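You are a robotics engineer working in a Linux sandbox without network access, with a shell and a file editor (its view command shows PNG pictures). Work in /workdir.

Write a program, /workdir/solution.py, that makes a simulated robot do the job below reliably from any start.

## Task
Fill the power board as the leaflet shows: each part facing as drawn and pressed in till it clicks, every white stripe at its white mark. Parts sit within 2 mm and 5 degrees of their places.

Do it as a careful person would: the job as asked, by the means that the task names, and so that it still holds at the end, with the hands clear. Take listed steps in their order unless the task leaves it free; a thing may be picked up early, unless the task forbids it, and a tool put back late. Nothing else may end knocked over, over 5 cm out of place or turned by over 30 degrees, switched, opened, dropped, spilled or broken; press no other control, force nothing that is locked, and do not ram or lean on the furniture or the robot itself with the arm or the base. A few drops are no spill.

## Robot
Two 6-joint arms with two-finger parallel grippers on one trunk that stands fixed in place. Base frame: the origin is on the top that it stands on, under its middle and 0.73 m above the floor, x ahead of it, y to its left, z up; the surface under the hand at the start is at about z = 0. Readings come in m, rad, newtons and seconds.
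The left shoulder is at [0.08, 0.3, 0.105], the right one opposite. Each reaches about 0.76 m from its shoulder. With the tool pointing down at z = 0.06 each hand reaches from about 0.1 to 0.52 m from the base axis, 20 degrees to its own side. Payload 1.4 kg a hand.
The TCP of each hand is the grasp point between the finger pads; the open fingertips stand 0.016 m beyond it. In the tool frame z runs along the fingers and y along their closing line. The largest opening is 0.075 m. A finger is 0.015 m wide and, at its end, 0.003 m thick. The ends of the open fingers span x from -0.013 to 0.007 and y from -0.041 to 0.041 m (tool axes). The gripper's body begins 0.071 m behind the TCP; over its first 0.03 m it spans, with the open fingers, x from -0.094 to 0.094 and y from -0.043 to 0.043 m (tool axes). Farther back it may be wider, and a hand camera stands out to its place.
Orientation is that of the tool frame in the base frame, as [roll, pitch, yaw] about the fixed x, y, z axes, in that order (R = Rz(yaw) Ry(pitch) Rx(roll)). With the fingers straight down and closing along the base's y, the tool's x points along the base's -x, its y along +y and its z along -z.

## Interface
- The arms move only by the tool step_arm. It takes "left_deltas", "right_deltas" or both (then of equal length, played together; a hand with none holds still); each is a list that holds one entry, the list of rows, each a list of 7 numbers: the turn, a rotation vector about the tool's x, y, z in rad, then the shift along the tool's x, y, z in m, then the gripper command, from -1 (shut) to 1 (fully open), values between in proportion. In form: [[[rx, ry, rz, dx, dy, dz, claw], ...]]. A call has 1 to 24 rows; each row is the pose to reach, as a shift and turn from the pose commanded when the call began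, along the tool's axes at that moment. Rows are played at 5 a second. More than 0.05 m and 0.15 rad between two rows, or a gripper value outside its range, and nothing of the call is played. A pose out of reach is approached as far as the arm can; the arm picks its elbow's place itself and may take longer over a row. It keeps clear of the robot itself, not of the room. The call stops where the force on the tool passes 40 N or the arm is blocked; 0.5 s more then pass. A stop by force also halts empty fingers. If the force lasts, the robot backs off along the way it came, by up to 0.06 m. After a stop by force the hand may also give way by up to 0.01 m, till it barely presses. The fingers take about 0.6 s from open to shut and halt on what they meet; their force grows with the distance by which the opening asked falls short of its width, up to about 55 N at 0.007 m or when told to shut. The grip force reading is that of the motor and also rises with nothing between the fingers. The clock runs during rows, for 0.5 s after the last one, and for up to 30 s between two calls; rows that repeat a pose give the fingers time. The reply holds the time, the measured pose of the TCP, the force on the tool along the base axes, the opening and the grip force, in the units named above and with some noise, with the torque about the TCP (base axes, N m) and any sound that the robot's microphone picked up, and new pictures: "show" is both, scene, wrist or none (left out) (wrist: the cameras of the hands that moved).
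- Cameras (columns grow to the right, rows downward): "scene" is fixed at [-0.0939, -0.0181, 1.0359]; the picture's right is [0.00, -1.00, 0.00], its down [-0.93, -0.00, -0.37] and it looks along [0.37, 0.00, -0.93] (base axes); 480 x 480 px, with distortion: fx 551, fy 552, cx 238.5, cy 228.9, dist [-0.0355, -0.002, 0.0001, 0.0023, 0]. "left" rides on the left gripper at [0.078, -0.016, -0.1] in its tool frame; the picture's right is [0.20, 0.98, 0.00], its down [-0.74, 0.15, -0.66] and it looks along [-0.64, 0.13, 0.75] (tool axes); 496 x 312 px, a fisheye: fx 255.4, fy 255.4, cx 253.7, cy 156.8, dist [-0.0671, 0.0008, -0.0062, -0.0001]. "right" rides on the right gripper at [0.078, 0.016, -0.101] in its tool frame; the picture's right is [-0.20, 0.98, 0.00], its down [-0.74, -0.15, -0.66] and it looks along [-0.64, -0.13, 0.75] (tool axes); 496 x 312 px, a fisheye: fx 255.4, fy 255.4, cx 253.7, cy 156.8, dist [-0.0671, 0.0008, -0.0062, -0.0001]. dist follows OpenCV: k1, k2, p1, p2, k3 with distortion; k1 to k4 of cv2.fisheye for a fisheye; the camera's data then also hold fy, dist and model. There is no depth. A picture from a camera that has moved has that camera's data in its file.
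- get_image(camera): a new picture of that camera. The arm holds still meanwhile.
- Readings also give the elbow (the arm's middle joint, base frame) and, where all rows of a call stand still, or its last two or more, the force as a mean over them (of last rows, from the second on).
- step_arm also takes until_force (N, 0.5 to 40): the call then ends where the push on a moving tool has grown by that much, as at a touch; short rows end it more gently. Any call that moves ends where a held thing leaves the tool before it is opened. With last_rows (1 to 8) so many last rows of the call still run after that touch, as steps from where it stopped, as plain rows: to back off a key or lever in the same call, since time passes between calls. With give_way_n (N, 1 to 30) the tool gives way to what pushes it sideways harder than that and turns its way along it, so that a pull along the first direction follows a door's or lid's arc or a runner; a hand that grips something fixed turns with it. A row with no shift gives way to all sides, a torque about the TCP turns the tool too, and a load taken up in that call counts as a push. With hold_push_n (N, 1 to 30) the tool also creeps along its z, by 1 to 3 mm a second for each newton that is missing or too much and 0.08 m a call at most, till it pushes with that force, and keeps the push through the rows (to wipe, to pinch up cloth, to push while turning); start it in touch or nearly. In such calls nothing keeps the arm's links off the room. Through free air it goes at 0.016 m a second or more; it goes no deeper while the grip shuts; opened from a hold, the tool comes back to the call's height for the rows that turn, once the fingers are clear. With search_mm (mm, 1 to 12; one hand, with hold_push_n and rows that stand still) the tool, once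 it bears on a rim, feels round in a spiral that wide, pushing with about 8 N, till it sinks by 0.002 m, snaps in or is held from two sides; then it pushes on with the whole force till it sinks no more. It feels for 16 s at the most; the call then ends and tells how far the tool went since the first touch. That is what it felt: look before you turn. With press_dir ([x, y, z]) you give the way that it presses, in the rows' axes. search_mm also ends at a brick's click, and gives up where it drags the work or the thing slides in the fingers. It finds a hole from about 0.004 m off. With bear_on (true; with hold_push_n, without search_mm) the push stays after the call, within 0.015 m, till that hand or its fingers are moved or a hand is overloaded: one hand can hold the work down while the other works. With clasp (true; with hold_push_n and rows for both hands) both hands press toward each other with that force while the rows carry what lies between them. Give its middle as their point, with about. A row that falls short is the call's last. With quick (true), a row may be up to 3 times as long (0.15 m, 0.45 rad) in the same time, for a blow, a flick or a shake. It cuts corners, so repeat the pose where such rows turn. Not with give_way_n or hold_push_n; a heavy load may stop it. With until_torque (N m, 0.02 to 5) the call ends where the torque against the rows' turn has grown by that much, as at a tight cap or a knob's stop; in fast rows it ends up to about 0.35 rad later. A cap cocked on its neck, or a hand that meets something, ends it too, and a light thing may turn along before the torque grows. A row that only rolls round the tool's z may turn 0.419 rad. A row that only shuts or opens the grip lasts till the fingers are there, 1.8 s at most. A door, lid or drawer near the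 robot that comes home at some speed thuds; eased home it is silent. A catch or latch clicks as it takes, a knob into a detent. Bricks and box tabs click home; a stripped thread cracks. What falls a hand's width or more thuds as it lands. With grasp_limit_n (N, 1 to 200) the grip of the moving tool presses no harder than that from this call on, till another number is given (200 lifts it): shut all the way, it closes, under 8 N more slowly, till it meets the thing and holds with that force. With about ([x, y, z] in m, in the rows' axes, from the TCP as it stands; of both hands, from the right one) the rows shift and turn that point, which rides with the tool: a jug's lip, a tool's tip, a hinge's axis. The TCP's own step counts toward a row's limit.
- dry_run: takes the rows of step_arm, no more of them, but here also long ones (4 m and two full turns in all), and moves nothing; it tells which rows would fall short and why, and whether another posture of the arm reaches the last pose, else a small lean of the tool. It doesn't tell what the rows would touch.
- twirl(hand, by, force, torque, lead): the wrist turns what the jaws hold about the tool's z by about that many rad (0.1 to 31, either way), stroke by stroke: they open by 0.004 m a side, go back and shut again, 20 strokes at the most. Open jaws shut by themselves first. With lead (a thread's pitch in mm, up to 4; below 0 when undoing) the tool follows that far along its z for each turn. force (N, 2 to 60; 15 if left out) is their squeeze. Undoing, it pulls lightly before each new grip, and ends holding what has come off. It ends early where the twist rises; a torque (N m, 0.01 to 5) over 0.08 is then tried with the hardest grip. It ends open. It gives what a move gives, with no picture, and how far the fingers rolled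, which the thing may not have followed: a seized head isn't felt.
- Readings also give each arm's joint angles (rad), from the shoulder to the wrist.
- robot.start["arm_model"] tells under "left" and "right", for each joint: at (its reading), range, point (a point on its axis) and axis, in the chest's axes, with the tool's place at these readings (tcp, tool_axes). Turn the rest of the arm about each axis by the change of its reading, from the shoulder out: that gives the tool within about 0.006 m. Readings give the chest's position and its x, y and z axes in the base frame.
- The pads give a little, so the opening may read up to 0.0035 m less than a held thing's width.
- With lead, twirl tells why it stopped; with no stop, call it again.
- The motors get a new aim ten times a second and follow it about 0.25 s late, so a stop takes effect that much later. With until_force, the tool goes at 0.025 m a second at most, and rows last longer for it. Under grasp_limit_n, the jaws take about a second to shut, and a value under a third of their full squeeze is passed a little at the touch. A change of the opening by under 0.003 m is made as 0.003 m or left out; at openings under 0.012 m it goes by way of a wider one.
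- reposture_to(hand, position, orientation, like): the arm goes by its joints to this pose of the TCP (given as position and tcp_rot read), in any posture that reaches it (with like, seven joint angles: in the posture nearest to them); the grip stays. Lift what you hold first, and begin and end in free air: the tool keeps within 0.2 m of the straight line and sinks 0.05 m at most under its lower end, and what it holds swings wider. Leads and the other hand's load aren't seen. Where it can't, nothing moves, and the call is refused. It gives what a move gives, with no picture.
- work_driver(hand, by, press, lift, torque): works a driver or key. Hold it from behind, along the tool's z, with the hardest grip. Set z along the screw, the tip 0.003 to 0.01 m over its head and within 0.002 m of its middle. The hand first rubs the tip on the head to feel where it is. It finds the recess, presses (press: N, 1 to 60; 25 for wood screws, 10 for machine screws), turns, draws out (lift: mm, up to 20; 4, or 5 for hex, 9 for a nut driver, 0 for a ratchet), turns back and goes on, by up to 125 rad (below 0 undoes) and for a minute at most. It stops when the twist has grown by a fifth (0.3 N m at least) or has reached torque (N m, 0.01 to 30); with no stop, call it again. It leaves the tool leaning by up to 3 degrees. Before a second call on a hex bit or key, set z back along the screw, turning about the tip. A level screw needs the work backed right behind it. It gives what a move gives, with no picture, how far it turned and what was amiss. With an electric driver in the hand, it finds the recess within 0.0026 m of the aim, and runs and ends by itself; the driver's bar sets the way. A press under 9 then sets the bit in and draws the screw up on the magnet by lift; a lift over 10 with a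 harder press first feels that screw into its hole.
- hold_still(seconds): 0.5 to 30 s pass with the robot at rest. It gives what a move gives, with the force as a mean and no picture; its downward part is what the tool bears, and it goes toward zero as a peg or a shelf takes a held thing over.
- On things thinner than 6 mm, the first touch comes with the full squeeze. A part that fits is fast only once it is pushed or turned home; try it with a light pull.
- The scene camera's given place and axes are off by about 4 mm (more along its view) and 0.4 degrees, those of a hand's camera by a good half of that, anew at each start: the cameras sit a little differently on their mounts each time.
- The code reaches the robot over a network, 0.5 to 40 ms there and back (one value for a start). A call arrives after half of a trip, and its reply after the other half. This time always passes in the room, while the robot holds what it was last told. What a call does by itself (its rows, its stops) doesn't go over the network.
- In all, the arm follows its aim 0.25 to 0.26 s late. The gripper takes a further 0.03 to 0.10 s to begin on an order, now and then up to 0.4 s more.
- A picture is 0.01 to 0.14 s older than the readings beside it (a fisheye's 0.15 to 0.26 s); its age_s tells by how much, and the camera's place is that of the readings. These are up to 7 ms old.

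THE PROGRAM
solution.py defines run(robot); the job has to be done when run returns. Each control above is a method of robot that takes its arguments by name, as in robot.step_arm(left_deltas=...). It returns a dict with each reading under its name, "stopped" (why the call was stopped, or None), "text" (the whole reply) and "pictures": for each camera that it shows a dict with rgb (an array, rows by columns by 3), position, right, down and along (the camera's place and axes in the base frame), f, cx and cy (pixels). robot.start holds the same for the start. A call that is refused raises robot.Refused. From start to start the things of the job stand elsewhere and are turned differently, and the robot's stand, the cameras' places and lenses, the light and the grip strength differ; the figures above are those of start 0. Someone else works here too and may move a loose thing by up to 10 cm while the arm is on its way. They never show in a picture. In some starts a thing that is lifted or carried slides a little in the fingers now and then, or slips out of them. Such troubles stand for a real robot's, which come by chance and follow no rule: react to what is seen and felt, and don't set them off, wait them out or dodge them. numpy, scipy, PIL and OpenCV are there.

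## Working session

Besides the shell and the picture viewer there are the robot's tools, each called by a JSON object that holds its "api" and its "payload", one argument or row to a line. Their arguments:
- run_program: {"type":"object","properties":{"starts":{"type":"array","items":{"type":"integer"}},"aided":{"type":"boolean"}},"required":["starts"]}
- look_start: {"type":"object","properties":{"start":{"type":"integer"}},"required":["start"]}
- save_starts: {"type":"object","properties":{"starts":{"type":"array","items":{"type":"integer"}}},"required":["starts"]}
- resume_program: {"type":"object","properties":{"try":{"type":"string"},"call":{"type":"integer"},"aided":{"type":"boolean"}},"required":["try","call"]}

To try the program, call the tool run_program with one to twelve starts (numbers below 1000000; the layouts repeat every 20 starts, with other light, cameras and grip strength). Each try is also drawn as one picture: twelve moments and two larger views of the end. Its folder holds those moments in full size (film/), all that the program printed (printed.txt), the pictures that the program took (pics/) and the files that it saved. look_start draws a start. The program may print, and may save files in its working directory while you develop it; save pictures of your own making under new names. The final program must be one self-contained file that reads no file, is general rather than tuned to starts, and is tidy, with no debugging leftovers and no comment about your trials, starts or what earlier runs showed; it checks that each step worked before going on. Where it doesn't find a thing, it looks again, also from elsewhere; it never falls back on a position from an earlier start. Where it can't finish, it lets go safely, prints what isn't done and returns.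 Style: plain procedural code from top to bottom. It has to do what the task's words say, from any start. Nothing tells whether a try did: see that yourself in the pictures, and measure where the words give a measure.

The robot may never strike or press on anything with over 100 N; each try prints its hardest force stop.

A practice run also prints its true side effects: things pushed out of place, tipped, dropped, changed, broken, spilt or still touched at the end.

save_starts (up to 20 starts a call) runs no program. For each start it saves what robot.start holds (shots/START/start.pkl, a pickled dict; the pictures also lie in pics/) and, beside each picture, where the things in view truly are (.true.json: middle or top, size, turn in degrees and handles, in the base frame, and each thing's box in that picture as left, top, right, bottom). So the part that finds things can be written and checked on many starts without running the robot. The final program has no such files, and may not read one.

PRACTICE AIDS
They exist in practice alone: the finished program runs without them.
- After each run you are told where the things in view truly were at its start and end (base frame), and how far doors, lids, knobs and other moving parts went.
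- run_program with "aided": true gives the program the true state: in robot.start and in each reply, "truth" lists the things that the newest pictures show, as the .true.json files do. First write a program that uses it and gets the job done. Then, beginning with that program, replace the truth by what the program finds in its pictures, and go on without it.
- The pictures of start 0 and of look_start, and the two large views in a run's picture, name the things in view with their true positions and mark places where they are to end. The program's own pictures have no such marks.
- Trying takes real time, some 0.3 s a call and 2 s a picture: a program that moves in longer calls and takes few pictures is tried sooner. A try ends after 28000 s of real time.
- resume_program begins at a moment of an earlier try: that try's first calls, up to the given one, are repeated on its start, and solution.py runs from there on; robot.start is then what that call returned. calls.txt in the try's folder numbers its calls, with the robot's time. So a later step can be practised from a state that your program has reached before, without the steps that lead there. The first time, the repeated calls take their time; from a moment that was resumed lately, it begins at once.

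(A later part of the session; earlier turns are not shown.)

View /workdir/v/a.png

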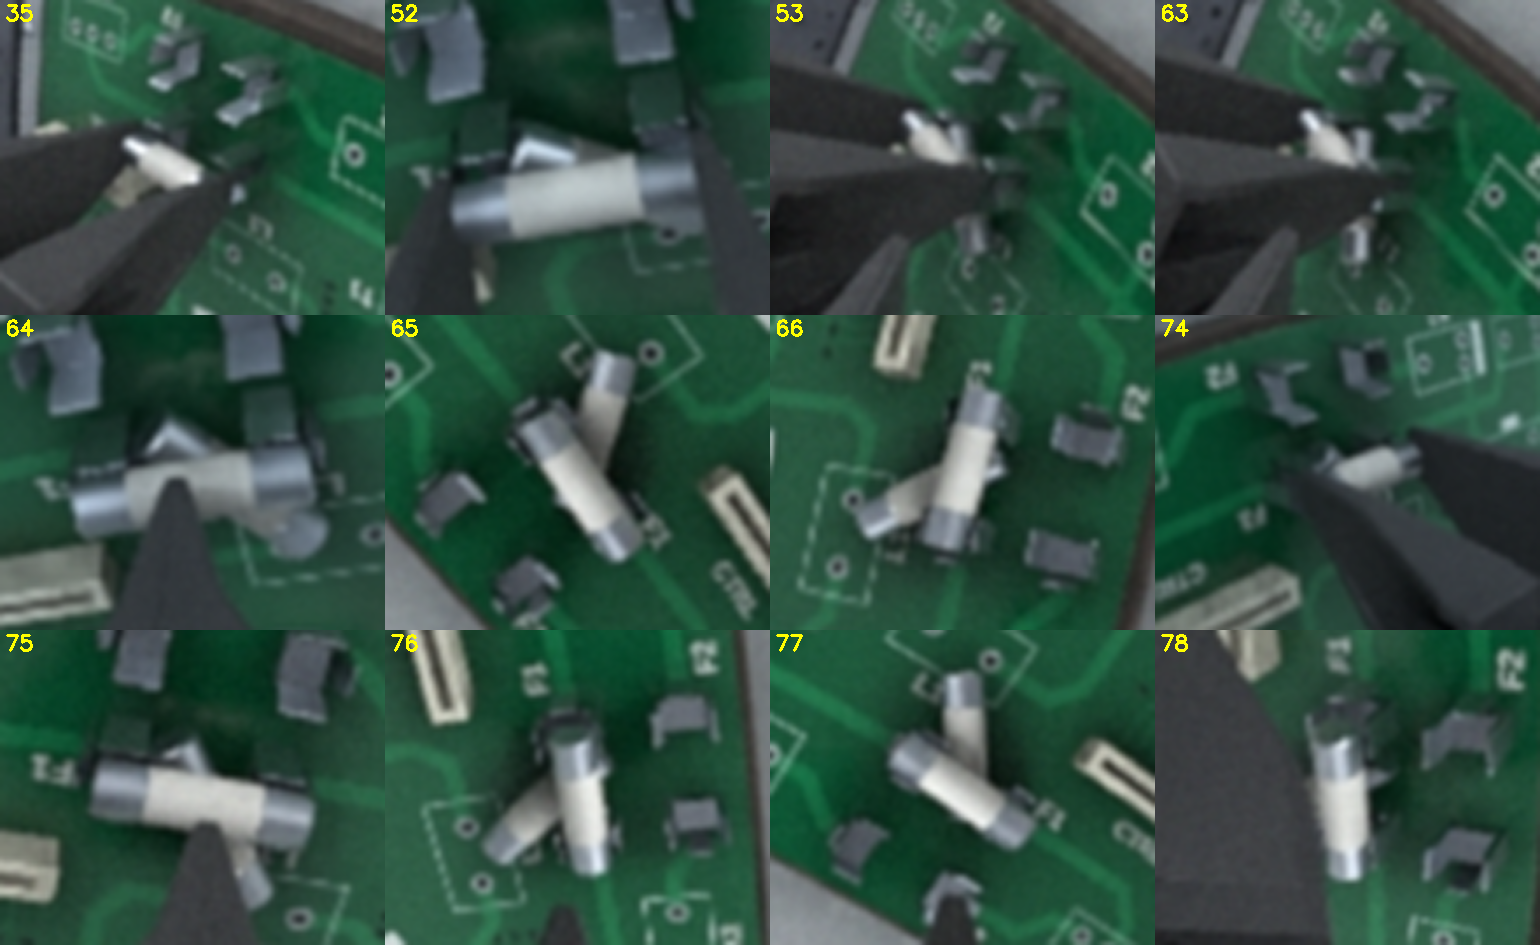

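```bash
cd /workdir; awk '/^FILL 8/{f=1} /^FILL 9/{f=0} f' runs/024_start41/trace.txt | grep -e 'fit#' -e '=>' -e way -e close_on -e LOSE | cut -c1-150 | head -60; cat fv.py; sed -n 45,62p src/05_shapes.py
```

```text
=> E0.9(12/90) [501,-510,24] [ 0.  -9.2 -4.2 -9.5]
  fit#130 examine
 way left 0 None
 way right 254 11.7 twice w20 hold5.7 take w50 hold5.5
  fit#131 recti s0.62 t[-0.0,-1.0,0.6] d[0.4,0.0,0.0] [0.0,-8.56,-5.02,-8.44] true[-2,1,-11]y-16t90
  fit#132 recti s0.66 t[0.1,-0.3,-2.1] d[0.7,1.8,-0.4] [0.0,-10.06,-4.35,-6.31] true[-3,0,-11]y-16t90
    1165.0 grip/close_on  ['stops so far: 1,the hardest at 40 N'] r p[497.2,-519.5,56.9] e[-5,-41,27,-16,-8,-7] f[7.1,-4.8,2.1] w0.0
    1166.8 grip/close_on  ['stops so far: 1,the hardest at 40 N'] r p[497.5,-518.6,55.9] e[-7,-43,27,-16,-9,-9] f[-1.3,1.2,-0.6] w34.1
=> Pr!
=> E0.9(9/179) [505,-516,12] [  0.  -11.6  -0.3 -11.6]
  fit#133 examine
 way left 0 None
 way right 1426 12.3 twice w50 hold8.2 take w50 hold6.0
  fit#134 recti s0.74 t[1.1,0.4,0.1] d[-6.8,2.6,1.0] [0.0,-12.0,-0.47,-12.0] true[1,5,0]y-16t90
  fit#135 recti s0.76 t[-0.0,-0.1,-0.0] d[-0.4,-0.2,0.2] [0.0,-12.0,0.24,-12.0] true[1,5,-1]y-16t90
    1198.4 grip/close_on  ['stops so far: 1,the hardest at 40 N'] r p[499.3,-506.0,20.7] e[6,25,-17,10,7,-6] f[-6.2,1.5,0.2] w49.3
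  fit#136 recti s0.84 t[-180.0,0.1,-0.5] d[1.7,5.6,-1.7] [0.0,-12.0,-2.27,-12.0] true[-1,0,0]y-16t90
=> Pr
 way right 1 16.7 twice w49 hold5.0 take w50 hold6.5
LOSE rectifier
=> HrSLIP
=> S4+1(rec200/114)
LOSE rectifier
=> E0.0(200/114) [520,-115,25] [ 0.  -2.9 -7.7 -7.2]
  fit#137 examine
=> S12+1
=> E0.6(10/135) [447,-298,12] [ 0.  -8.7 -6.8 -6.8]
  fit#138 examine
 way left 0 None
 way right 477 12.2 twice w50 hold3.3 take w50 hold6.2
  fit#139 recti s0.31 t[-3.4,2.4,-1.3] d[5.6,0.5,-0.9] [0.0,-8.48,-7.01,-6.58] true[-9,-1,11]y93t45
  fit#140 recti s0.23 t[-1.6,-0.8,-0.8] d[3.6,2.3,0.3] [0.0,-6.42,-5.85,-5.53] true[-13,-3,10]y93t45
=> Pr?
=> E0.6(19/179) [458,-298,10] [  0. -12. -10. -12.]
  fit#141 examine
 way left 0 None
 way right 605 12.3 twice w50 hold5.8 take w50 hold5.5
  fit#142 recti s0.44 t[-1.6,0.5,0.1] d[2.8,-1.5,-0.0] [0.0,-12.0,-12.0,-12.0] true[-17,1,12]y93t45
  fit#143 recti s0.46 t[-1.5,0.8,-0.3] d[-0.2,1.2,0.4] [0.0,-12.0,-12.0,-12.0] true[-17,0,11]y93t45
    1360.7 grip/close_on  ['stops so far: 1,the hardest at 40 N'] r p[465.6,-297.7,24.1] e[-6,15,16,-8,-8,7] f[-0.2,-0.1,3.8] w38.9
    1362.0 grip/close_on  ['stops so far: 1,the hardest at 40 N'] r p[464.3,-298.4,21.8] e[-4,15,6,-2,-7,7] f[-1.0,0.3,1.1] w64.0
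=> Pr!
=> E0.8(19/178) [460,-303,14] [  0. -12. -10. -12.]
  fit#144 examine
 way left 0 None
 way right 741 15.1 twice w50 hold4.6 take w50 hold6.5
  fit#145 recti s0.31 t[-2.6,3.2,0.7] d[1.2,0.2,2.2] [0.0,-10.89,-9.3,-6.85] true[-19,1,5]y85t43
  fit#146 recti s0.39 t[-0.0,-1.3,-0.6] d[9.2,-1.7,1.9] [0.0,-10.31,-8.82,-4.51] true[-28,3,3]y85t43
=> Pr?
=> E0.7(21/180) [461,-303,12] [  0. -12. -10. -12.]
  fit#147 examine
 way left 0 None
 way right 673 15.3 twice w50 hold5.3 take w50 hold6.9
  fit#148 recti s0.35 t[-1.4,1.7,-1.5] d[2.2,1.0,0.6] [0.0,-10.08,-9.51,-7.56] true[-21,0,10]y85t43
  fit#149 recti s0.33 t[1.9,1.5,1.6] d[2.3,-1.4,1.0] [0.0,-7.44,-8.75,-3.04] true[-23,2,9]y85t43
    1408.9 grip/close_on  ['stops so far: 1,the hardest at 40 N'] r p[443.9,-301.7,22.2] e[-4,17,-15,-8,-3,-5] f[-3.8,0.9,0.4] w49.3
  fit#150 recti s0.51 t[1.6,21.6,-0.1] d[-3.3,0.3,4.1] [0.0,-11.69,-11.62,-5.56] true[-22,2,3]y85t42
=> Pr
 way right 1 12.3 twice w49 hold5.0 take w20 hold5.7
  fit#151 recti s0.45 t[1.7,6.5,-0.4] d[-1.4,-0.6,-1.9] [0.0,-12.0,-8.18,-7.4] true[-16,-7,-6]y124t76
# python fv.py RUN_START [full] i j-k ...  : crops of logged fits;  vN = whole view N
from lib import *
import pickle,sys,show,glob
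def loads(path,keep=None):
    out=[]
    with open(path,'rb') as f:
        while f.peek(1):
            d=pickle.load(f); out.append(d if keep is None or len(out) in keep else None)
            if keep is not None and len(out)>max(keep): break
    return out
def crop(v,f,size=300,full=False,dots=True):
    m=model_of(f['kind']); C=inverse(v['camera'])
    px=project(v['lens'],carry(C@f['P'],m.corners)); c=(px.min(0)+px.max(0))/2; h=max(np.ptp(px,axis=0).max()/2*1.5,30)
    if full: h=110
    k=size/(2*h); M=np.array([[-k,0,k*(c[0]+h)],[0,-k,k*(c[1]+h)]])
    im=cv2.warpAffine(v['rgb'],M,(size,size),flags=cv2.INTER_CUBIC); im=(255*(im/255)**.75).astype(np.uint8)
    sh=showing_edges(m,inverse(C@f['P'])[:3,3])
    for q in project(v['lens'],carry(C@f['P'],m.edge[sh]))@M[:,:2].T+M[:,2]:
        if dots: cv2.circle(im,np.round(q).clip(-9,999).astype(int),1,(255,0,255),-1)
    return im
if __name__=='__main__':
    ims=[]; full=False; dots=True; size=240
    for a in sys.argv[1:]:
        if a=='full': full=True; size=400
        elif a=='big': size=400
        elif a=='bare': dots=not dots
        elif '_' in a: d='runs/'+a.replace('_','_start'); F=loads(d+'/fits.pkl')
        elif a[0]=='v': ims.append(loads(d+'/views.pkl',[int(a[1:])])[-1]['rgb'][::-1,::-1]); size=400
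        else:
            I=[i for i in (range(int(a.split('-')[0]),int(a.split('-')[1])+1) if '-' in a else [int(a)]) if i<len(F)]; V=loads(d+'/views.pkl',[F[i]['n'] for i in I])
            for i in I:
                im=crop(V[F[i]['n']],F[i],size,full,dots); cv2.putText(im,f"{i} {F[i]['tag'][-14:]} {F[i]['score']:.2f}",(2,12),0,.42,(255,255,0)); ims.append(im)
    show.sheet(ims,3 if size>300 else 5,'a')
    "rectifier": [box("metal", (-6, -2), (-25, 25), (0, 40)), box("black", (-11, -6), (-15, 15), (0, 24)), rod("metal", 0, (0, 12), 2.8, (-12.4, -11), 8),
                  *pins((6, 18), (6, -18), (-9, 0)),
                  *[box("metal", (-2, 14), (y - 0.8, y + 0.8), (0, 40)) for y in np.linspace(-24.2, 24.2, 9)]],
    "capacitor": [rod("navy", 2, (0, 0), (17.4, 17.4, 16.4), (0, 49, 50), 24), rod("white", 2, (0, 0), 17.55, (0.5, 48.8), 4, (156.5, 203.5)),
                  rod("metal", 2, (0, 0), 14, (49, 50.4), 20), box("white", (-16.3, -11.4), (-6.7, 6.7), (49, 50.6)), *pins((5, 0), (-5, 0))],
    "pink pad": [box("pink", (-105, 105), (-60, 60), (0, 12))],
    "grey pad": [box("slate", (-105, 105), (-60, 60), (0, 12))],
}


def solid(points):
    """The planes of a convex solid, its faces as triangles with their normals, and its edges with the normals beside them."""
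    hull = ConvexHull(points)
    normals, edges = hull.equations[:, :3], []
    for face, (corners, neighbours) in enumerate(zip(hull.simplices, hull.neighbors)):
        edges += [[*points[np.delete(corners, k)], normals[face], normals[beside]] for k, beside in enumerate(neighbours)
                  if beside > face and normals[face] @ normals[beside] < 0.9999]
    return np.unique(hull.equations.round(7), axis=0), points[hull.simplices], normals, np.array(edges)
```

```bash
cd /workdir; python fv.py 024_41 full 130 131 133 136 138 139 141 144 150; awk '/^FILL 8/{f=1} /^FILL 9/{f=0} f' runs/024_start41/trace.txt | grep -A8 -m1 HAND_OVER | cut -c1-200
```

```text
HAND_OVER right rectifier 1201.4
    1203.6 grip/hand_over  ['stops so far: 1,the hardest at 40 N'] l p[297.6,419.2,168.2] e[-6,-10,3,8,6,-14] f[2.1,0.0,0.4] w64.2
LOSE rectifier
    1206.4 follow/travel slip ['stops so far: 1,the hardest at 40 N','stopped in row 6 (right hand): the held thing left the tool; the commanded pose is now the measured one'] r p[583.3,-266.7,228.4] 
=> HrSLIP
    1207.5 grip/carefully  ['stops so far: 1,the hardest at 40 N'] l p[297.1,419.5,168.3] e[0,0,0,0,0,0] f[0.1,-0.6,-0.7] w64.2
    1209.0 follow/glide  ['stops so far: 1,the hardest at 40 N'] l p[298.3,419.4,183.7] e[-1,12,-17,15,1,-1] f[-3.6,-1.8,-2.6] w64.2
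    1210.5 follow/glide  ['stops so far: 1,the hardest at 40 N'] l p[298.3,421.0,218.0] e[-6,12,-22,20,5,-3] f[-2.4,-2.5,-3.2] w64.2
    1212.2 grip/carefully  ['stops so far: 1,the hardest at 40 N'] r p[583.4,-266.0,228.3] e[-1,0,0,0,0,0] f[-1.9,0.3,0.1] w20.0
```

View /workdir/v/a.png

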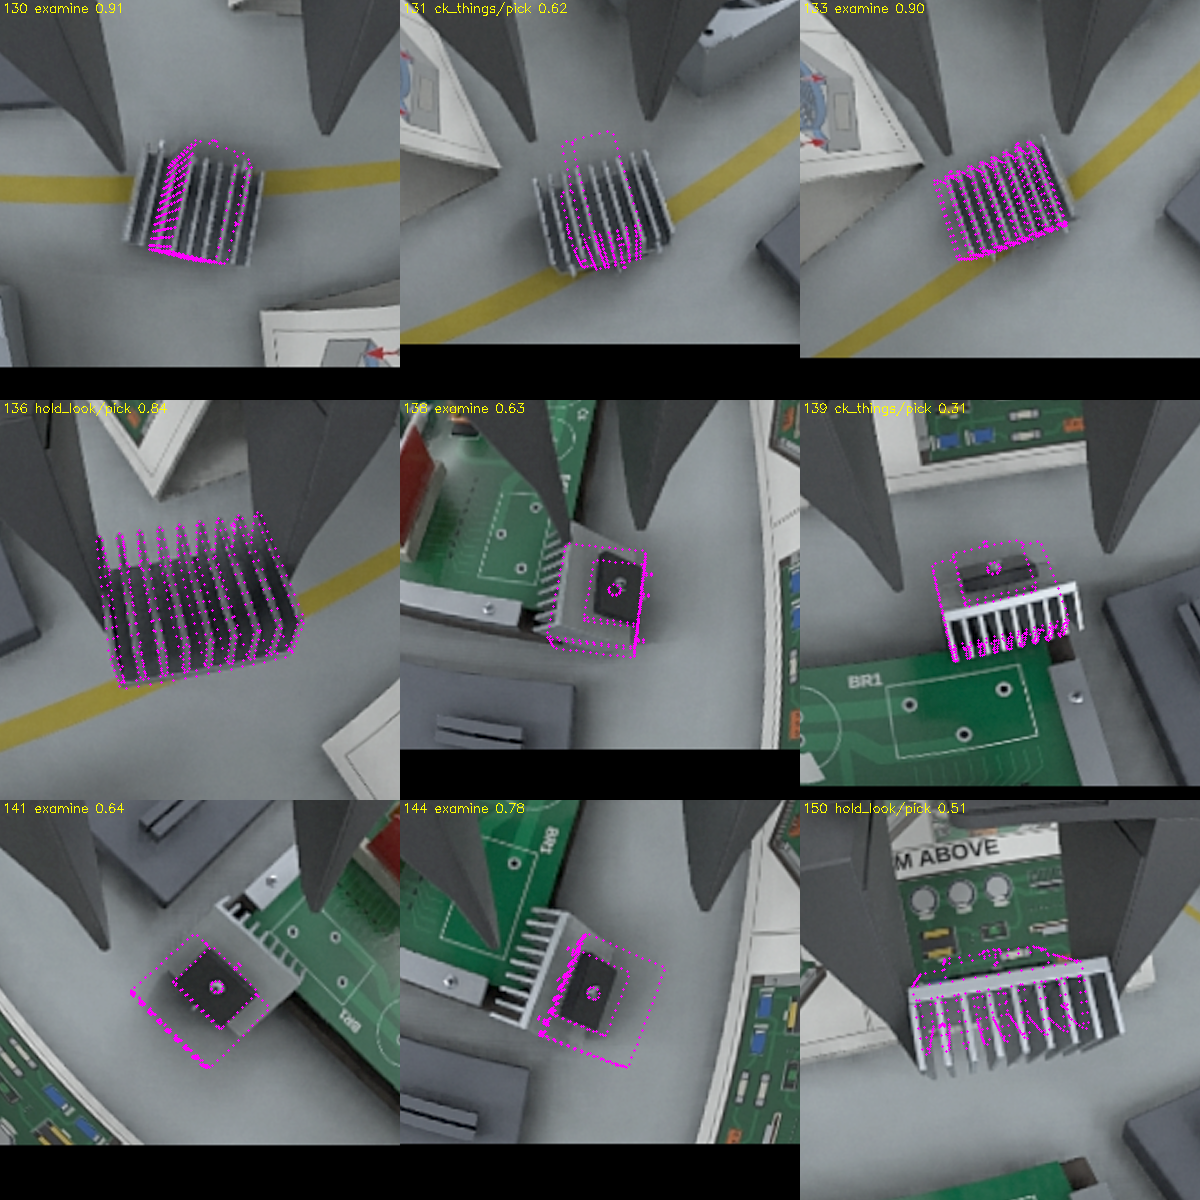

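```bash
cd /workdir; sed -n 1,33p src/05_shapes.py; sed -n 62,130p src/05_shapes.py
```

```text
# ---------------------------------------------------------------- the parts (mm; they stand as on the board, front toward -x)

# Each paint's mean and spread of log(red / green), log(blue / green) and log(green / the bench's grey).
PAINTS = {"blue": (-0.44, 0.5, -0.65, 0.17, 0.13, 0.3), "navy": (-0.03, 0.19, -1.05, 0.05, 0.08, 0.4), "orange": (0.64, -0.66, -0.55, 0.12, 0.22, 0.28),
          "red": (0.95, 0.06, -1.1, 0.3, 0.08, 0.35), "yellow": (0.17, -0.92, -0.2, 0.05, 0.25, 0.3), "gold": (0.36, -0.4, -0.3, 0.15, 0.18, 0.28),
          "winding": (0.15, -0.35, -0.85, 0.32, 0.15, 0.4), "black": (0, 0.03, -1.3, 0.04, 0.06, 0.4), "white": (-0.01, 0.02, 0, 0.04, 0.06, 0.3),
          "cream": (0.03, -0.045, 0.12, 0.02, 0.025, 0.25), "metal": (-0.015, 0.03, -0.3, 0.03, 0.04, 0.42),
          "pink": (0.3, 0.1, -0.2, 0.06, 0.05, 0.25), "slate": (-0.01, 0.08, -0.7, 0.03, 0.04, 0.25)}


def box(paint, xs, ys, zs):
    return paint, np.stack(grid(xs, ys, zs), -1)


def rod(paint, axis, middle, radius, ends, sides=16, arc=(0, 360)):
    """A round bar, or a slice of one, along an axis; middle holds its other two coordinates. The radius may differ from end to end."""
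    angle, k = grid(np.radians(np.linspace(*arc, sides + 1)), np.arange(len(ends)))
    rim = np.stack([np.cos(angle), np.sin(angle)], -1) * np.broadcast_to(radius, len(ends))[k, None]
    return paint, np.insert(rim + middle, axis, np.array(ends)[k], 1)


def pins(*places):
    return [rod("metal", 2, place, 0.65, (-5, 0), 4) for place in places]


def rounded_box(paint, xs, ys, zs, radius):
    inner = box(paint, *[(low + radius, high - radius) for low, high in (xs, ys, zs)])[1]
    return paint, (inner[:, None] + radius * unit(np.stack(grid(*[(-1, 0, 1)] * 3), -1))).reshape(-1, 3)


SHAPES = {
    return np.unique(hull.equations.round(7), axis=0), points[hull.simplices], normals, np.array(edges)


def hidden(model, points, eye):
    """Which points the part itself hides from the eye."""
    inside, pace = model.planes[:, :3] @ points.T + model.planes[:, 3:] + 0.00006, model.planes[:, :3] @ (eye - points).T + 1e-12
    enter = np.maximum.reduceat(np.where(pace < 0, -inside / pace, 0), model.starts)
    leave = np.minimum.reduceat(np.where(pace > 0, -inside / pace, 1), model.starts)
    return (enter < leave).any(0)


def paints_along(model, M, lines):
    """The paint that each line of sight meets on the part at the pose M (camera's frame), -1 for none, and how far away."""
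    inside, pace = model.planes[:, :3] @ inverse(M)[:3, 3:] + model.planes[:, 3:], model.planes[:, :3] @ (lines @ M[:3, :3]).T + 1e-12
    enter = np.maximum.reduceat(np.where(pace < 0, -inside / pace, 0), model.starts)
    ranges = np.where(enter < np.minimum.reduceat(np.where(pace > 0, -inside / pace, 9), model.starts), enter, 9)
    return np.where(ranges.min(0) < 9, model.paints[ranges.argmin(0)], -1), ranges.min(0)


def showing_edges(model, eye):
    """Which edge points show from the eye: those of the outline and of sharp bends."""
    facing = np.einsum("nkd,nd->nk", model.beside, unit(eye - model.edge)) > 0
    return ((facing[:, 0] != facing[:, 1]) | (facing.all(1) & model.sharp)) & ~hidden(model, model.edge, eye)


def sphere_points(count):
    k = np.arange(count) + 0.5
    z, angle = 1 - 2 * k / count, k * 2.39996
    return np.stack([np.sqrt(1 - z * z) * np.cos(angle), np.sqrt(1 - z * z) * np.sin(angle), z], -1)


SIGHT_LINES = sphere_points(150)


@cache
def model_of(kind):
    """Points on the part's skin and edges, and how much of each shows from every side."""
    chance, planes, skin, edge = np.random.default_rng(0), [], [], []
    corners = np.concatenate([points for _, points in SHAPES[kind]]) * MM
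    low, high = corners.min(0), corners.max(0)
    size = np.linalg.norm(high - low)
    for paint, points in SHAPES[kind]:
        faces, triangles, normals, edges = solid(points * MM)
        planes.append(faces)
        areas = np.linalg.norm(np.cross(triangles[:, 1] - triangles[:, 0], triangles[:, 2] - triangles[:, 0]), axis=1) / 2
        count = int(np.clip(220 * areas.sum() / size ** 2, 12, 1500 / len(SHAPES[kind])))
        k = np.searchsorted(np.cumsum(areas), (np.arange(count) + 0.5) / count * areas.sum())
        spots = np.einsum("nk,nkd->nd", chance.dirichlet([1.5] * 3, count), triangles[k])
        skin += [[*spot, *normal, areas.sum() / count, list(PAINTS).index(paint)] for spot, normal in zip(spots, normals[k])]
        for a, b, one, other in edges:
            length = np.linalg.norm(b - a)
            count = int(length / size * 22 + 0.7)
            edge += [[*a + (b - a) * (i + 0.5) / count, *unit(b - a), *one, *other, length / count] for i in range(count)]
    skin, edge = np.array(skin), np.array(edge)
    model = Record(kind=kind, corners=corners, low=low, high=high, middle=(low + high) / 2, size=size, planes=np.concatenate(planes),
                   starts=np.cumsum([0] + [len(p) for p in planes[:-1]]), skin=skin[:, :3], paint=skin[:, 7].astype(int), edge=edge[:, :3],
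                   along=edge[:, 3:6], beside=edge[:, 6:12].reshape(-1, 2, 3), sharp=(edge[:, 6:9] * edge[:, 9:12]).sum(1) < 0.5)
    model.paints = np.array([list(PAINTS).index(paint) for paint, _ in SHAPES[kind]])
    model.pins = [points[:-2].mean(0) * MM + np.outer(np.linspace(-1.7, 1, 6) * MM, Z) for _, points in SHAPES[kind] if points[:, 2].min() == -5]
    eyes = model.middle + 0.2 * SIGHT_LINES
    model.skin_shown = np.array([skin[:, 6] * (skin[:, 3:6] @ line).clip(0) * ~hidden(model, model.skin, eye) for line, eye in zip(SIGHT_LINES, eyes)])
    model.edge_shown = np.array([edge[:, 12] * np.linalg.norm(np.cross(model.along, line), axis=1) * showing_edges(model, eye)
                                 for line, eye in zip(SIGHT_LINES, eyes)])
    return model
```

```bash
cd /workdir; wc -l src/*.py lib.py; ls runs | tail -5; cat src/05_shapes.py
```

```text
   214 src/00_head.py
   125 src/05_shapes.py
   172 src/10_board.py
   167 src/15_sight.py
   147 src/20_calib.py
   161 src/25_room.py
   232 src/30_motion.py
    71 src/40_things.py
   199 src/45_looking.py
   174 src/47_finding.py
   335 src/50_grasps.py
   343 src/60_handling.py
   139 src/70_job.py
  2479 lib.py
  4958 total
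024_start75
025_start14
025_start34
025_start54
025_start74


# ---------------------------------------------------------------- the parts (mm; they stand as on the board, front toward -x)

# Each paint's mean and spread of log(red / green), log(blue / green) and log(green / the bench's grey).
PAINTS = {"blue": (-0.44, 0.5, -0.65, 0.17, 0.13, 0.3), "navy": (-0.03, 0.19, -1.05, 0.05, 0.08, 0.4), "orange": (0.64, -0.66, -0.55, 0.12, 0.22, 0.28),
          "red": (0.95, 0.06, -1.1, 0.3, 0.08, 0.35), "yellow": (0.17, -0.92, -0.2, 0.05, 0.25, 0.3), "gold": (0.36, -0.4, -0.3, 0.15, 0.18, 0.28),
          "winding": (0.15, -0.35, -0.85, 0.32, 0.15, 0.4), "black": (0, 0.03, -1.3, 0.04, 0.06, 0.4), "white": (-0.01, 0.02, 0, 0.04, 0.06, 0.3),
          "cream": (0.03, -0.045, 0.12, 0.02, 0.025, 0.25), "metal": (-0.015, 0.03, -0.3, 0.03, 0.04, 0.42),
          "pink": (0.3, 0.1, -0.2, 0.06, 0.05, 0.25), "slate": (-0.01, 0.08, -0.7, 0.03, 0.04, 0.25)}


def box(paint, xs, ys, zs):
    return paint, np.stack(grid(xs, ys, zs), -1)


def rod(paint, axis, middle, radius, ends, sides=16, arc=(0, 360)):
    """A round bar, or a slice of one, along an axis; middle holds its other two coordinates. The radius may differ from end to end."""
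    angle, k = grid(np.radians(np.linspace(*arc, sides + 1)), np.arange(len(ends)))
    rim = np.stack([np.cos(angle), np.sin(angle)], -1) * np.broadcast_to(radius, len(ends))[k, None]
    return paint, np.insert(rim + middle, axis, np.array(ends)[k], 1)


def pins(*places):
    return [rod("metal", 2, place, 0.65, (-5, 0), 4) for place in places]


def rounded_box(paint, xs, ys, zs, radius):
    inner = box(paint, *[(low + radius, high - radius) for low, high in (xs, ys, zs)])[1]
    return paint, (inner[:, None] + radius * unit(np.stack(grid(*[(-1, 0, 1)] * 3), -1))).reshape(-1, 3)


SHAPES = {
    "fuse": [rod("cream", 1, (0, 5), 5.05, (-10, 10)), rod("metal", 1, (0, 5), 5.15, (-19, -10)), rod("metal", 1, (0, 5), 5.15, (10, 19))],
    "relay": [box("blue", (-8, 8), (-14.5, 14.5), (0, 22)), box("white", (-6.8, 6.8), (9.5, 13.8), (21, 22.2)), *pins((4, 10), (-4, 10), (0, -10))],
    "terminal block": [box("orange", (-8, 8), (-16, 16), (0, 20)), *pins((3, -10.16), (3, 0), (3, 10.16)),
                       *[rod("metal", 2, (2, y), 2.8, (19, 20.3), 8) for y in (-10.16, 0, 10.16)],
                       *[box("black", (-8.2, -7), (y - 3, y + 3), (4, 11)) for y in (-10.16, 0, 10.16)]],
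    "choke": [box("black", (-9, 9), (-16, 16), (0, 3)), rod("winding", 0, (0, 18.3), 14.6, (-6, 6), 20), rod("black", 0, (0, 18.3), 5, (-6.1, 6.1), 8), *pins((0, 9), (0, -9))],
    "transformer": [box("black", (-16, 16), (-21, 21), (0, 5)), box("black", (-8, 8), (-21, 21), (5, 38)),
                    rounded_box("yellow", (-15, 15), (-14.2, 14.2), (9.5, 31.5), 4), box("white", (-16.2, -12), (-4, 4), (0.5, 5.2)),
                    *pins((11, 7), (11, -7), (-11, 14), (-11, -14))],
    "control card": [box("red", (-0.8, 0.8), (-27, 27), (0, 40)), box("gold", (-1, 1), (-26, 26), (0.2, 7)),
                     box("metal", (-10.8, -0.8), (-16, 16), (18.8, 39))],
    "rectifier": [box("metal", (-6, -2), (-25, 25), (0, 40)), box("black", (-11, -6), (-15, 15), (0, 24)), rod("metal", 0, (0, 12), 2.8, (-12.4, -11), 8),
                  *pins((6, 18), (6, -18), (-9, 0)),
                  *[box("metal", (-2, 14), (y - 0.8, y + 0.8), (0, 40)) for y in np.linspace(-24.2, 24.2, 9)]],
    "capacitor": [rod("navy", 2, (0, 0), (17.4, 17.4, 16.4), (0, 49, 50), 24), rod("white", 2, (0, 0), 17.55, (0.5, 48.8), 4, (156.5, 203.5)),
                  rod("metal", 2, (0, 0), 14, (49, 50.4), 20), box("white", (-16.3, -11.4), (-6.7, 6.7), (49, 50.6)), *pins((5, 0), (-5, 0))],
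    "pink pad": [box("pink", (-105, 105), (-60, 60), (0, 12))],
    "grey pad": [box("slate", (-105, 105), (-60, 60), (0, 12))],
}


def solid(points):
    """The planes of a convex solid, its faces as triangles with their normals, and its edges with the normals beside them."""
    hull = ConvexHull(points)
    normals, edges = hull.equations[:, :3], []
    for face, (corners, neighbours) in enumerate(zip(hull.simplices, hull.neighbors)):
        edges += [[*points[np.delete(corners, k)], normals[face], normals[beside]] for k, beside in enumerate(neighbours)
                  if beside > face and normals[face] @ normals[beside] < 0.9999]
    return np.unique(hull.equations.round(7), axis=0), points[hull.simplices], normals, np.array(edges)


def hidden(model, points, eye):
    """Which points the part itself hides from the eye."""
    inside, pace = model.planes[:, :3] @ points.T + model.planes[:, 3:] + 0.00006, model.planes[:, :3] @ (eye - points).T + 1e-12
    enter = np.maximum.reduceat(np.where(pace < 0, -inside / pace, 0), model.starts)
    leave = np.minimum.reduceat(np.where(pace > 0, -inside / pace, 1), model.starts)
    return (enter < leave).any(0)


def paints_along(model, M, lines):
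    """The paint that each line of sight meets on the part at the pose M (camera's frame), -1 for none, and how far away."""
    inside, pace = model.planes[:, :3] @ inverse(M)[:3, 3:] + model.planes[:, 3:], model.planes[:, :3] @ (lines @ M[:3, :3]).T + 1e-12
    enter = np.maximum.reduceat(np.where(pace < 0, -inside / pace, 0), model.starts)
    ranges = np.where(enter < np.minimum.reduceat(np.where(pace > 0, -inside / pace, 9), model.starts), enter, 9)
    return np.where(ranges.min(0) < 9, model.paints[ranges.argmin(0)], -1), ranges.min(0)


def showing_edges(model, eye):
    """Which edge points show from the eye: those of the outline and of sharp bends."""
    facing = np.einsum("nkd,nd->nk", model.beside, unit(eye - model.edge)) > 0
    return ((facing[:, 0] != facing[:, 1]) | (facing.all(1) & model.sharp)) & ~hidden(model, model.edge, eye)


def sphere_points(count):
    k = np.arange(count) + 0.5
    z, angle = 1 - 2 * k / count, k * 2.39996
    return np.stack([np.sqrt(1 - z * z) * np.cos(angle), np.sqrt(1 - z * z) * np.sin(angle), z], -1)


SIGHT_LINES = sphere_points(150)


@cache
def model_of(kind):
    """Points on the part's skin and edges, and how much of each shows from every side."""
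    chance, planes, skin, edge = np.random.default_rng(0), [], [], []
    corners = np.concatenate([points for _, points in SHAPES[kind]]) * MM
    low, high = corners.min(0), corners.max(0)
    size = np.linalg.norm(high - low)
    for paint, points in SHAPES[kind]:
        faces, triangles, normals, edges = solid(points * MM)
        planes.append(faces)
        areas = np.linalg.norm(np.cross(triangles[:, 1] - triangles[:, 0], triangles[:, 2] - triangles[:, 0]), axis=1) / 2
        count = int(np.clip(220 * areas.sum() / size ** 2, 12, 1500 / len(SHAPES[kind])))
        k = np.searchsorted(np.cumsum(areas), (np.arange(count) + 0.5) / count * areas.sum())
        spots = np.einsum("nk,nkd->nd", chance.dirichlet([1.5] * 3, count), triangles[k])
        skin += [[*spot, *normal, areas.sum() / count, list(PAINTS).index(paint)] for spot, normal in zip(spots, normals[k])]
        for a, b, one, other in edges:
            length = np.linalg.norm(b - a)
            count = int(length / size * 22 + 0.7)
            edge += [[*a + (b - a) * (i + 0.5) / count, *unit(b - a), *one, *other, length / count] for i in range(count)]
    skin, edge = np.array(skin), np.array(edge)
    model = Record(kind=kind, corners=corners, low=low, high=high, middle=(low + high) / 2, size=size, planes=np.concatenate(planes),
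                   starts=np.cumsum([0] + [len(p) for p in planes[:-1]]), skin=skin[:, :3], paint=skin[:, 7].astype(int), edge=edge[:, :3],
                   along=edge[:, 3:6], beside=edge[:, 6:12].reshape(-1, 2, 3), sharp=(edge[:, 6:9] * edge[:, 9:12]).sum(1) < 0.5)
    model.paints = np.array([list(PAINTS).index(paint) for paint, _ in SHAPES[kind]])
    model.pins = [points[:-2].mean(0) * MM + np.outer(np.linspace(-1.7, 1, 6) * MM, Z) for _, points in SHAPES[kind] if points[:, 2].min() == -5]
    eyes = model.middle + 0.2 * SIGHT_LINES
    model.skin_shown = np.array([skin[:, 6] * (skin[:, 3:6] @ line).clip(0) * ~hidden(model, model.skin, eye) for line, eye in zip(SIGHT_LINES, eyes)])
    model.edge_shown = np.array([edge[:, 12] * np.linalg.norm(np.cross(model.along, line), axis=1) * showing_edges(model, eye)
                                 for line, eye in zip(SIGHT_LINES, eyes)])
    return model
```

```bash
cd /workdir; cat src/70_job.py; cat src/40_things.py
```

```text
# ---------------------------------------------------------------- the job

def loose_parts(place):
    return [thing for thing in now.things if thing.kind == PLACES[place][0] and thing.place is None]


def take_stock(place):
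    """Finds what has been lost, and makes sure how the parts for this place lie."""
    for attempt in range(4):
        lost, now.lost = now.lost, []
        if lost and attempt % 2 == 0:
            search(4, lost)
        if (lost and attempt % 2) or not loose_parts(place):
            search(12, wide=0.44)
        for thing in loose_parts(place):
            if thing.clearness is None:
                examine(thing)
        if loose_parts(place) and not now.lost:
            break


def best_pick(things, place):
    """The hand, the part and the grasp that lead most easily to the place, else any that takes a part up; None where there is none."""
    options = [(hand, thing, with_pinning(hand, thing, pickings(hand, thing, pose_of(thing)))) for thing in things for hand in HANDS]
    ways = [(way.cost, hand, thing, way.grasp) for hand, thing, grasps in options if (way := way_on(hand, thing, place, grasps))]
    ways = ways or [(grasps.cost[0], hand, thing, pick_from(grasps, 0)) for hand, thing, grasps in options if len(grasps.T)]
    return min(ways, key=lambda way: way[0])[1:] if ways else None


def take_up(place):
    """Takes up a part for the place. Where none can be gripped, it shoves one into the open."""
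    take_stock(place)
    things = [thing for thing in loose_parts(place) if thing.clearness]
    choice = best_pick([thing for thing in things if thing.fumbles < 3], place)
    if choice:
        hand, thing, grasp = choice
        worked = pick(hand, thing, grasp)
        thing.setbacks, thing.fumbles = 0, {True: 0, None: thing.fumbles + 0.6, False: thing.fumbles + 1}[worked]
        if worked is False:
            thing.clearness = None
            thing.failures.append((hand, grasp.T))
    elif things:
        thing = things[now.chance.integers(len(things))]
        if not pad_under(thing) and (plan := best_shove(thing)):
            shove(plan.hand, thing, plan)
        thing.clearness, thing.fumbles, thing.shoves = None, 0, thing.shoves + 1
        if thing.shoves > 3:
            refute(thing)


def bring_on(hand, place):
    """Presses the held part in or hands it over. Where neither will do, it lays the part down."""
    thing = now.held[hand]
    held = Record(T=inverse(thing.pose)[None], width=np.array([width_of(hand)]), hold=np.array([0.005]), cost=np.zeros(1))
    way = way_on(hand, thing, place, held, slack=1) if thing.setbacks < 5 else None
    if way is None:
        return put_down(hand)
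    if way.take is None:
        grasp, worked = way.grasp, insert(hand, thing, place, way.grasp)
    else:
        hand, grasp, worked = OTHER[hand], way.take, hand_over(hand, thing, way)
    thing.setbacks += {True: 0.7, None: 1, False: 2}[worked]
    if worked is False:
        thing.failures.append((hand, grasp.T))


def next_step(place):
    holders = [hand for hand in HANDS if now.held[hand]]
    if holders:
        bring_on(holders[0], place)
    else:
        take_up(place)


def carefully(step, *arguments):
    """Takes a step and gives its result. Where it is broken off, the hands draw back and the result is False."""
    try:
        return step(*arguments)
    except (InterruptedError, ValueError, IndexError, cv2.error, now.robot.Refused) as trouble:
        print("A step was broken off:", trouble)
    for hand in HANDS:
        with suppress(InterruptedError):
            if not now.held[hand]:
                grip(hand, max(width_of(hand), 0.02))
            back_away(hand, Z)
    return False


def fill(place):
    """Works at one place till its part has clicked in. Tells whether it has."""
    for _ in range(40):
        carefully(next_step, place)
        if any(thing.place == place for thing in now.things):
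            return True
    return False


def get_ready():
    """Finds the board, learns how the arms err and finds the things on the bench. Tells whether the work can begin."""
    now.unseen = [UNSEEN]
    for hand in HANDS:
        park(hand)
    if not any(find_board() for _ in range(3)):
        return False
    for hand in HANDS:
        if not (learn_arm(hand) or learn_arm(hand)):
            return False
        park(hand)
    search(12)
    if any(map(missing, CUES)):
        search(10, wide=0.44)
    return True


def clear_away():
    """Lays down what the hands still hold and draws both arms back."""
    for hand in HANDS:
        if now.held[hand]:
            put_down(hand)
    for hand in HANDS:
        if not park(hand):
            back_away(hand, Z)
            park(hand)


def run(robot):
    begin(robot)
    places = list(range(len(PLACES)))
    if any(carefully(get_ready) for _ in range(3)):
        while places and fill(places[0]):
            places.pop(0)
    if carefully(clear_away) is False:
        carefully(clear_away)
    if places:
        print("Not fitted:", ", ".join(PLACES[place][0] for place in places))
    else:
        print("Every part has clicked into its place.")


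# ---------------------------------------------------------------- what is known of the things on the bench

# The parts in the leaflet's order, with the place (mm, board frame) of the middle of each one's underside.
PLACES = [("fuse", (-34, -12, 3.5)), ("fuse", (-61, -12, 3.5)), ("relay", (-53, 87, 0)), ("relay", (-53, 44, 0)),
          ("terminal block", (-55, -78, 0)), ("choke", (-2, 8, 0)), ("transformer", (-4, 75, 0)), ("control card", (-8, -66, 3.5)),
          ("rectifier", (49, -72, 0)), ("capacitor", (49, 83, 0)), ("capacitor", (49, 38, 0)), ("capacitor", (49, -7, 0))]
SOCKETS = [((x - dx, -12 - dy, 0), (x + dx, -12 + dy, top)) for x in (-34, -61) for dx, dy, top in ((7, 18, 13), (3, 22, 10.5))] \
    + [((-13, -97.5, 0), (-3, -34.5, 11))]


def place_pose(place):
    return board_pose() @ shift(np.array(PLACES[place][1]) * MM)


def new_thing(kind, P):
    return Record(kind=kind, model=model_of(kind), pose=inverse(board_pose()) @ P, hand=None, place=None, failures=[], setbacks=0, fumbles=0,
                  shoves=0, clearness=None, odds=np.zeros(len(flips_of(kind))))


def pose_of(thing):
    """A thing's pose in the base frame. thing.pose is given in the frame of the hand that holds it, else of the board."""
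    return (true_tool(thing.hand) if thing.hand else board_pose()) @ thing.pose


def middle_of(thing):
    return carry(pose_of(thing), thing.model.middle)


def load_balls(hand):
    thing = now.held[hand]
    if thing is None:
        return []
    half = (thing.model.high - thing.model.low) / 2
    radius = min(half.min() + 0.002, 0.012)
    spots = np.stack(grid(*[np.linspace(-1, 1, int(h / radius + 0.8)) * max(h - 0.7 * radius, 0) for h in half]), -1)
    return move_balls(thing.pose, np.c_[thing.model.middle + spots, np.full(len(spots), radius)])


def thing_blocks(thing, P):
    """Boxes round a thing at the pose P."""
    return [block(P, low, high) for low, high in outer_boxes(thing.kind)]


@cache
def outer_boxes(kind):
    """The corners of a box round each main piece of a thing or, where it has many, round those of each paint."""
    main = [(paint, points) for paint, points in SHAPES[kind] if np.ptp(points, axis=0).min() > 1.5 or np.ptp(points, axis=0).max() > 30]
    if len(main) > 3:
        main = [(paint, np.concatenate([points for its, points in main if its == paint])) for paint in dict(main)]
    return [(points.min(0), points.max(0)) for _, points in main]


def all_blocks(but=None):
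    blocks = fixed_blocks() + [block(board_pose(), *corners) for corners in SOCKETS] + now.unseen
    return blocks + [b for thing in now.things if thing is not but and not thing.hand for b in thing_blocks(thing, pose_of(thing))]


def spread_about(model, P, angles, shifts):
    """The covariance along a part's axes of doubts that are given along the base's axes, about the part's middle."""
    A = carry_nudge(shift(-carry(P, model.middle)) @ P)
    return A @ np.diag(np.r_[np.broadcast_to(angles, 3), np.broadcast_to(shifts, 3)] ** 2) @ A.T


def joint_likeness(views, model, poses, stride=1):
    """The mean likeness over the pictures that have the part in sight."""
    scores, shares = np.array([likeness(view, model, poses, stride) for view in views]).swapaxes(0, 1)
    return scores.sum(0) / np.maximum(shares.mean(1).sum(), 0.8)
```

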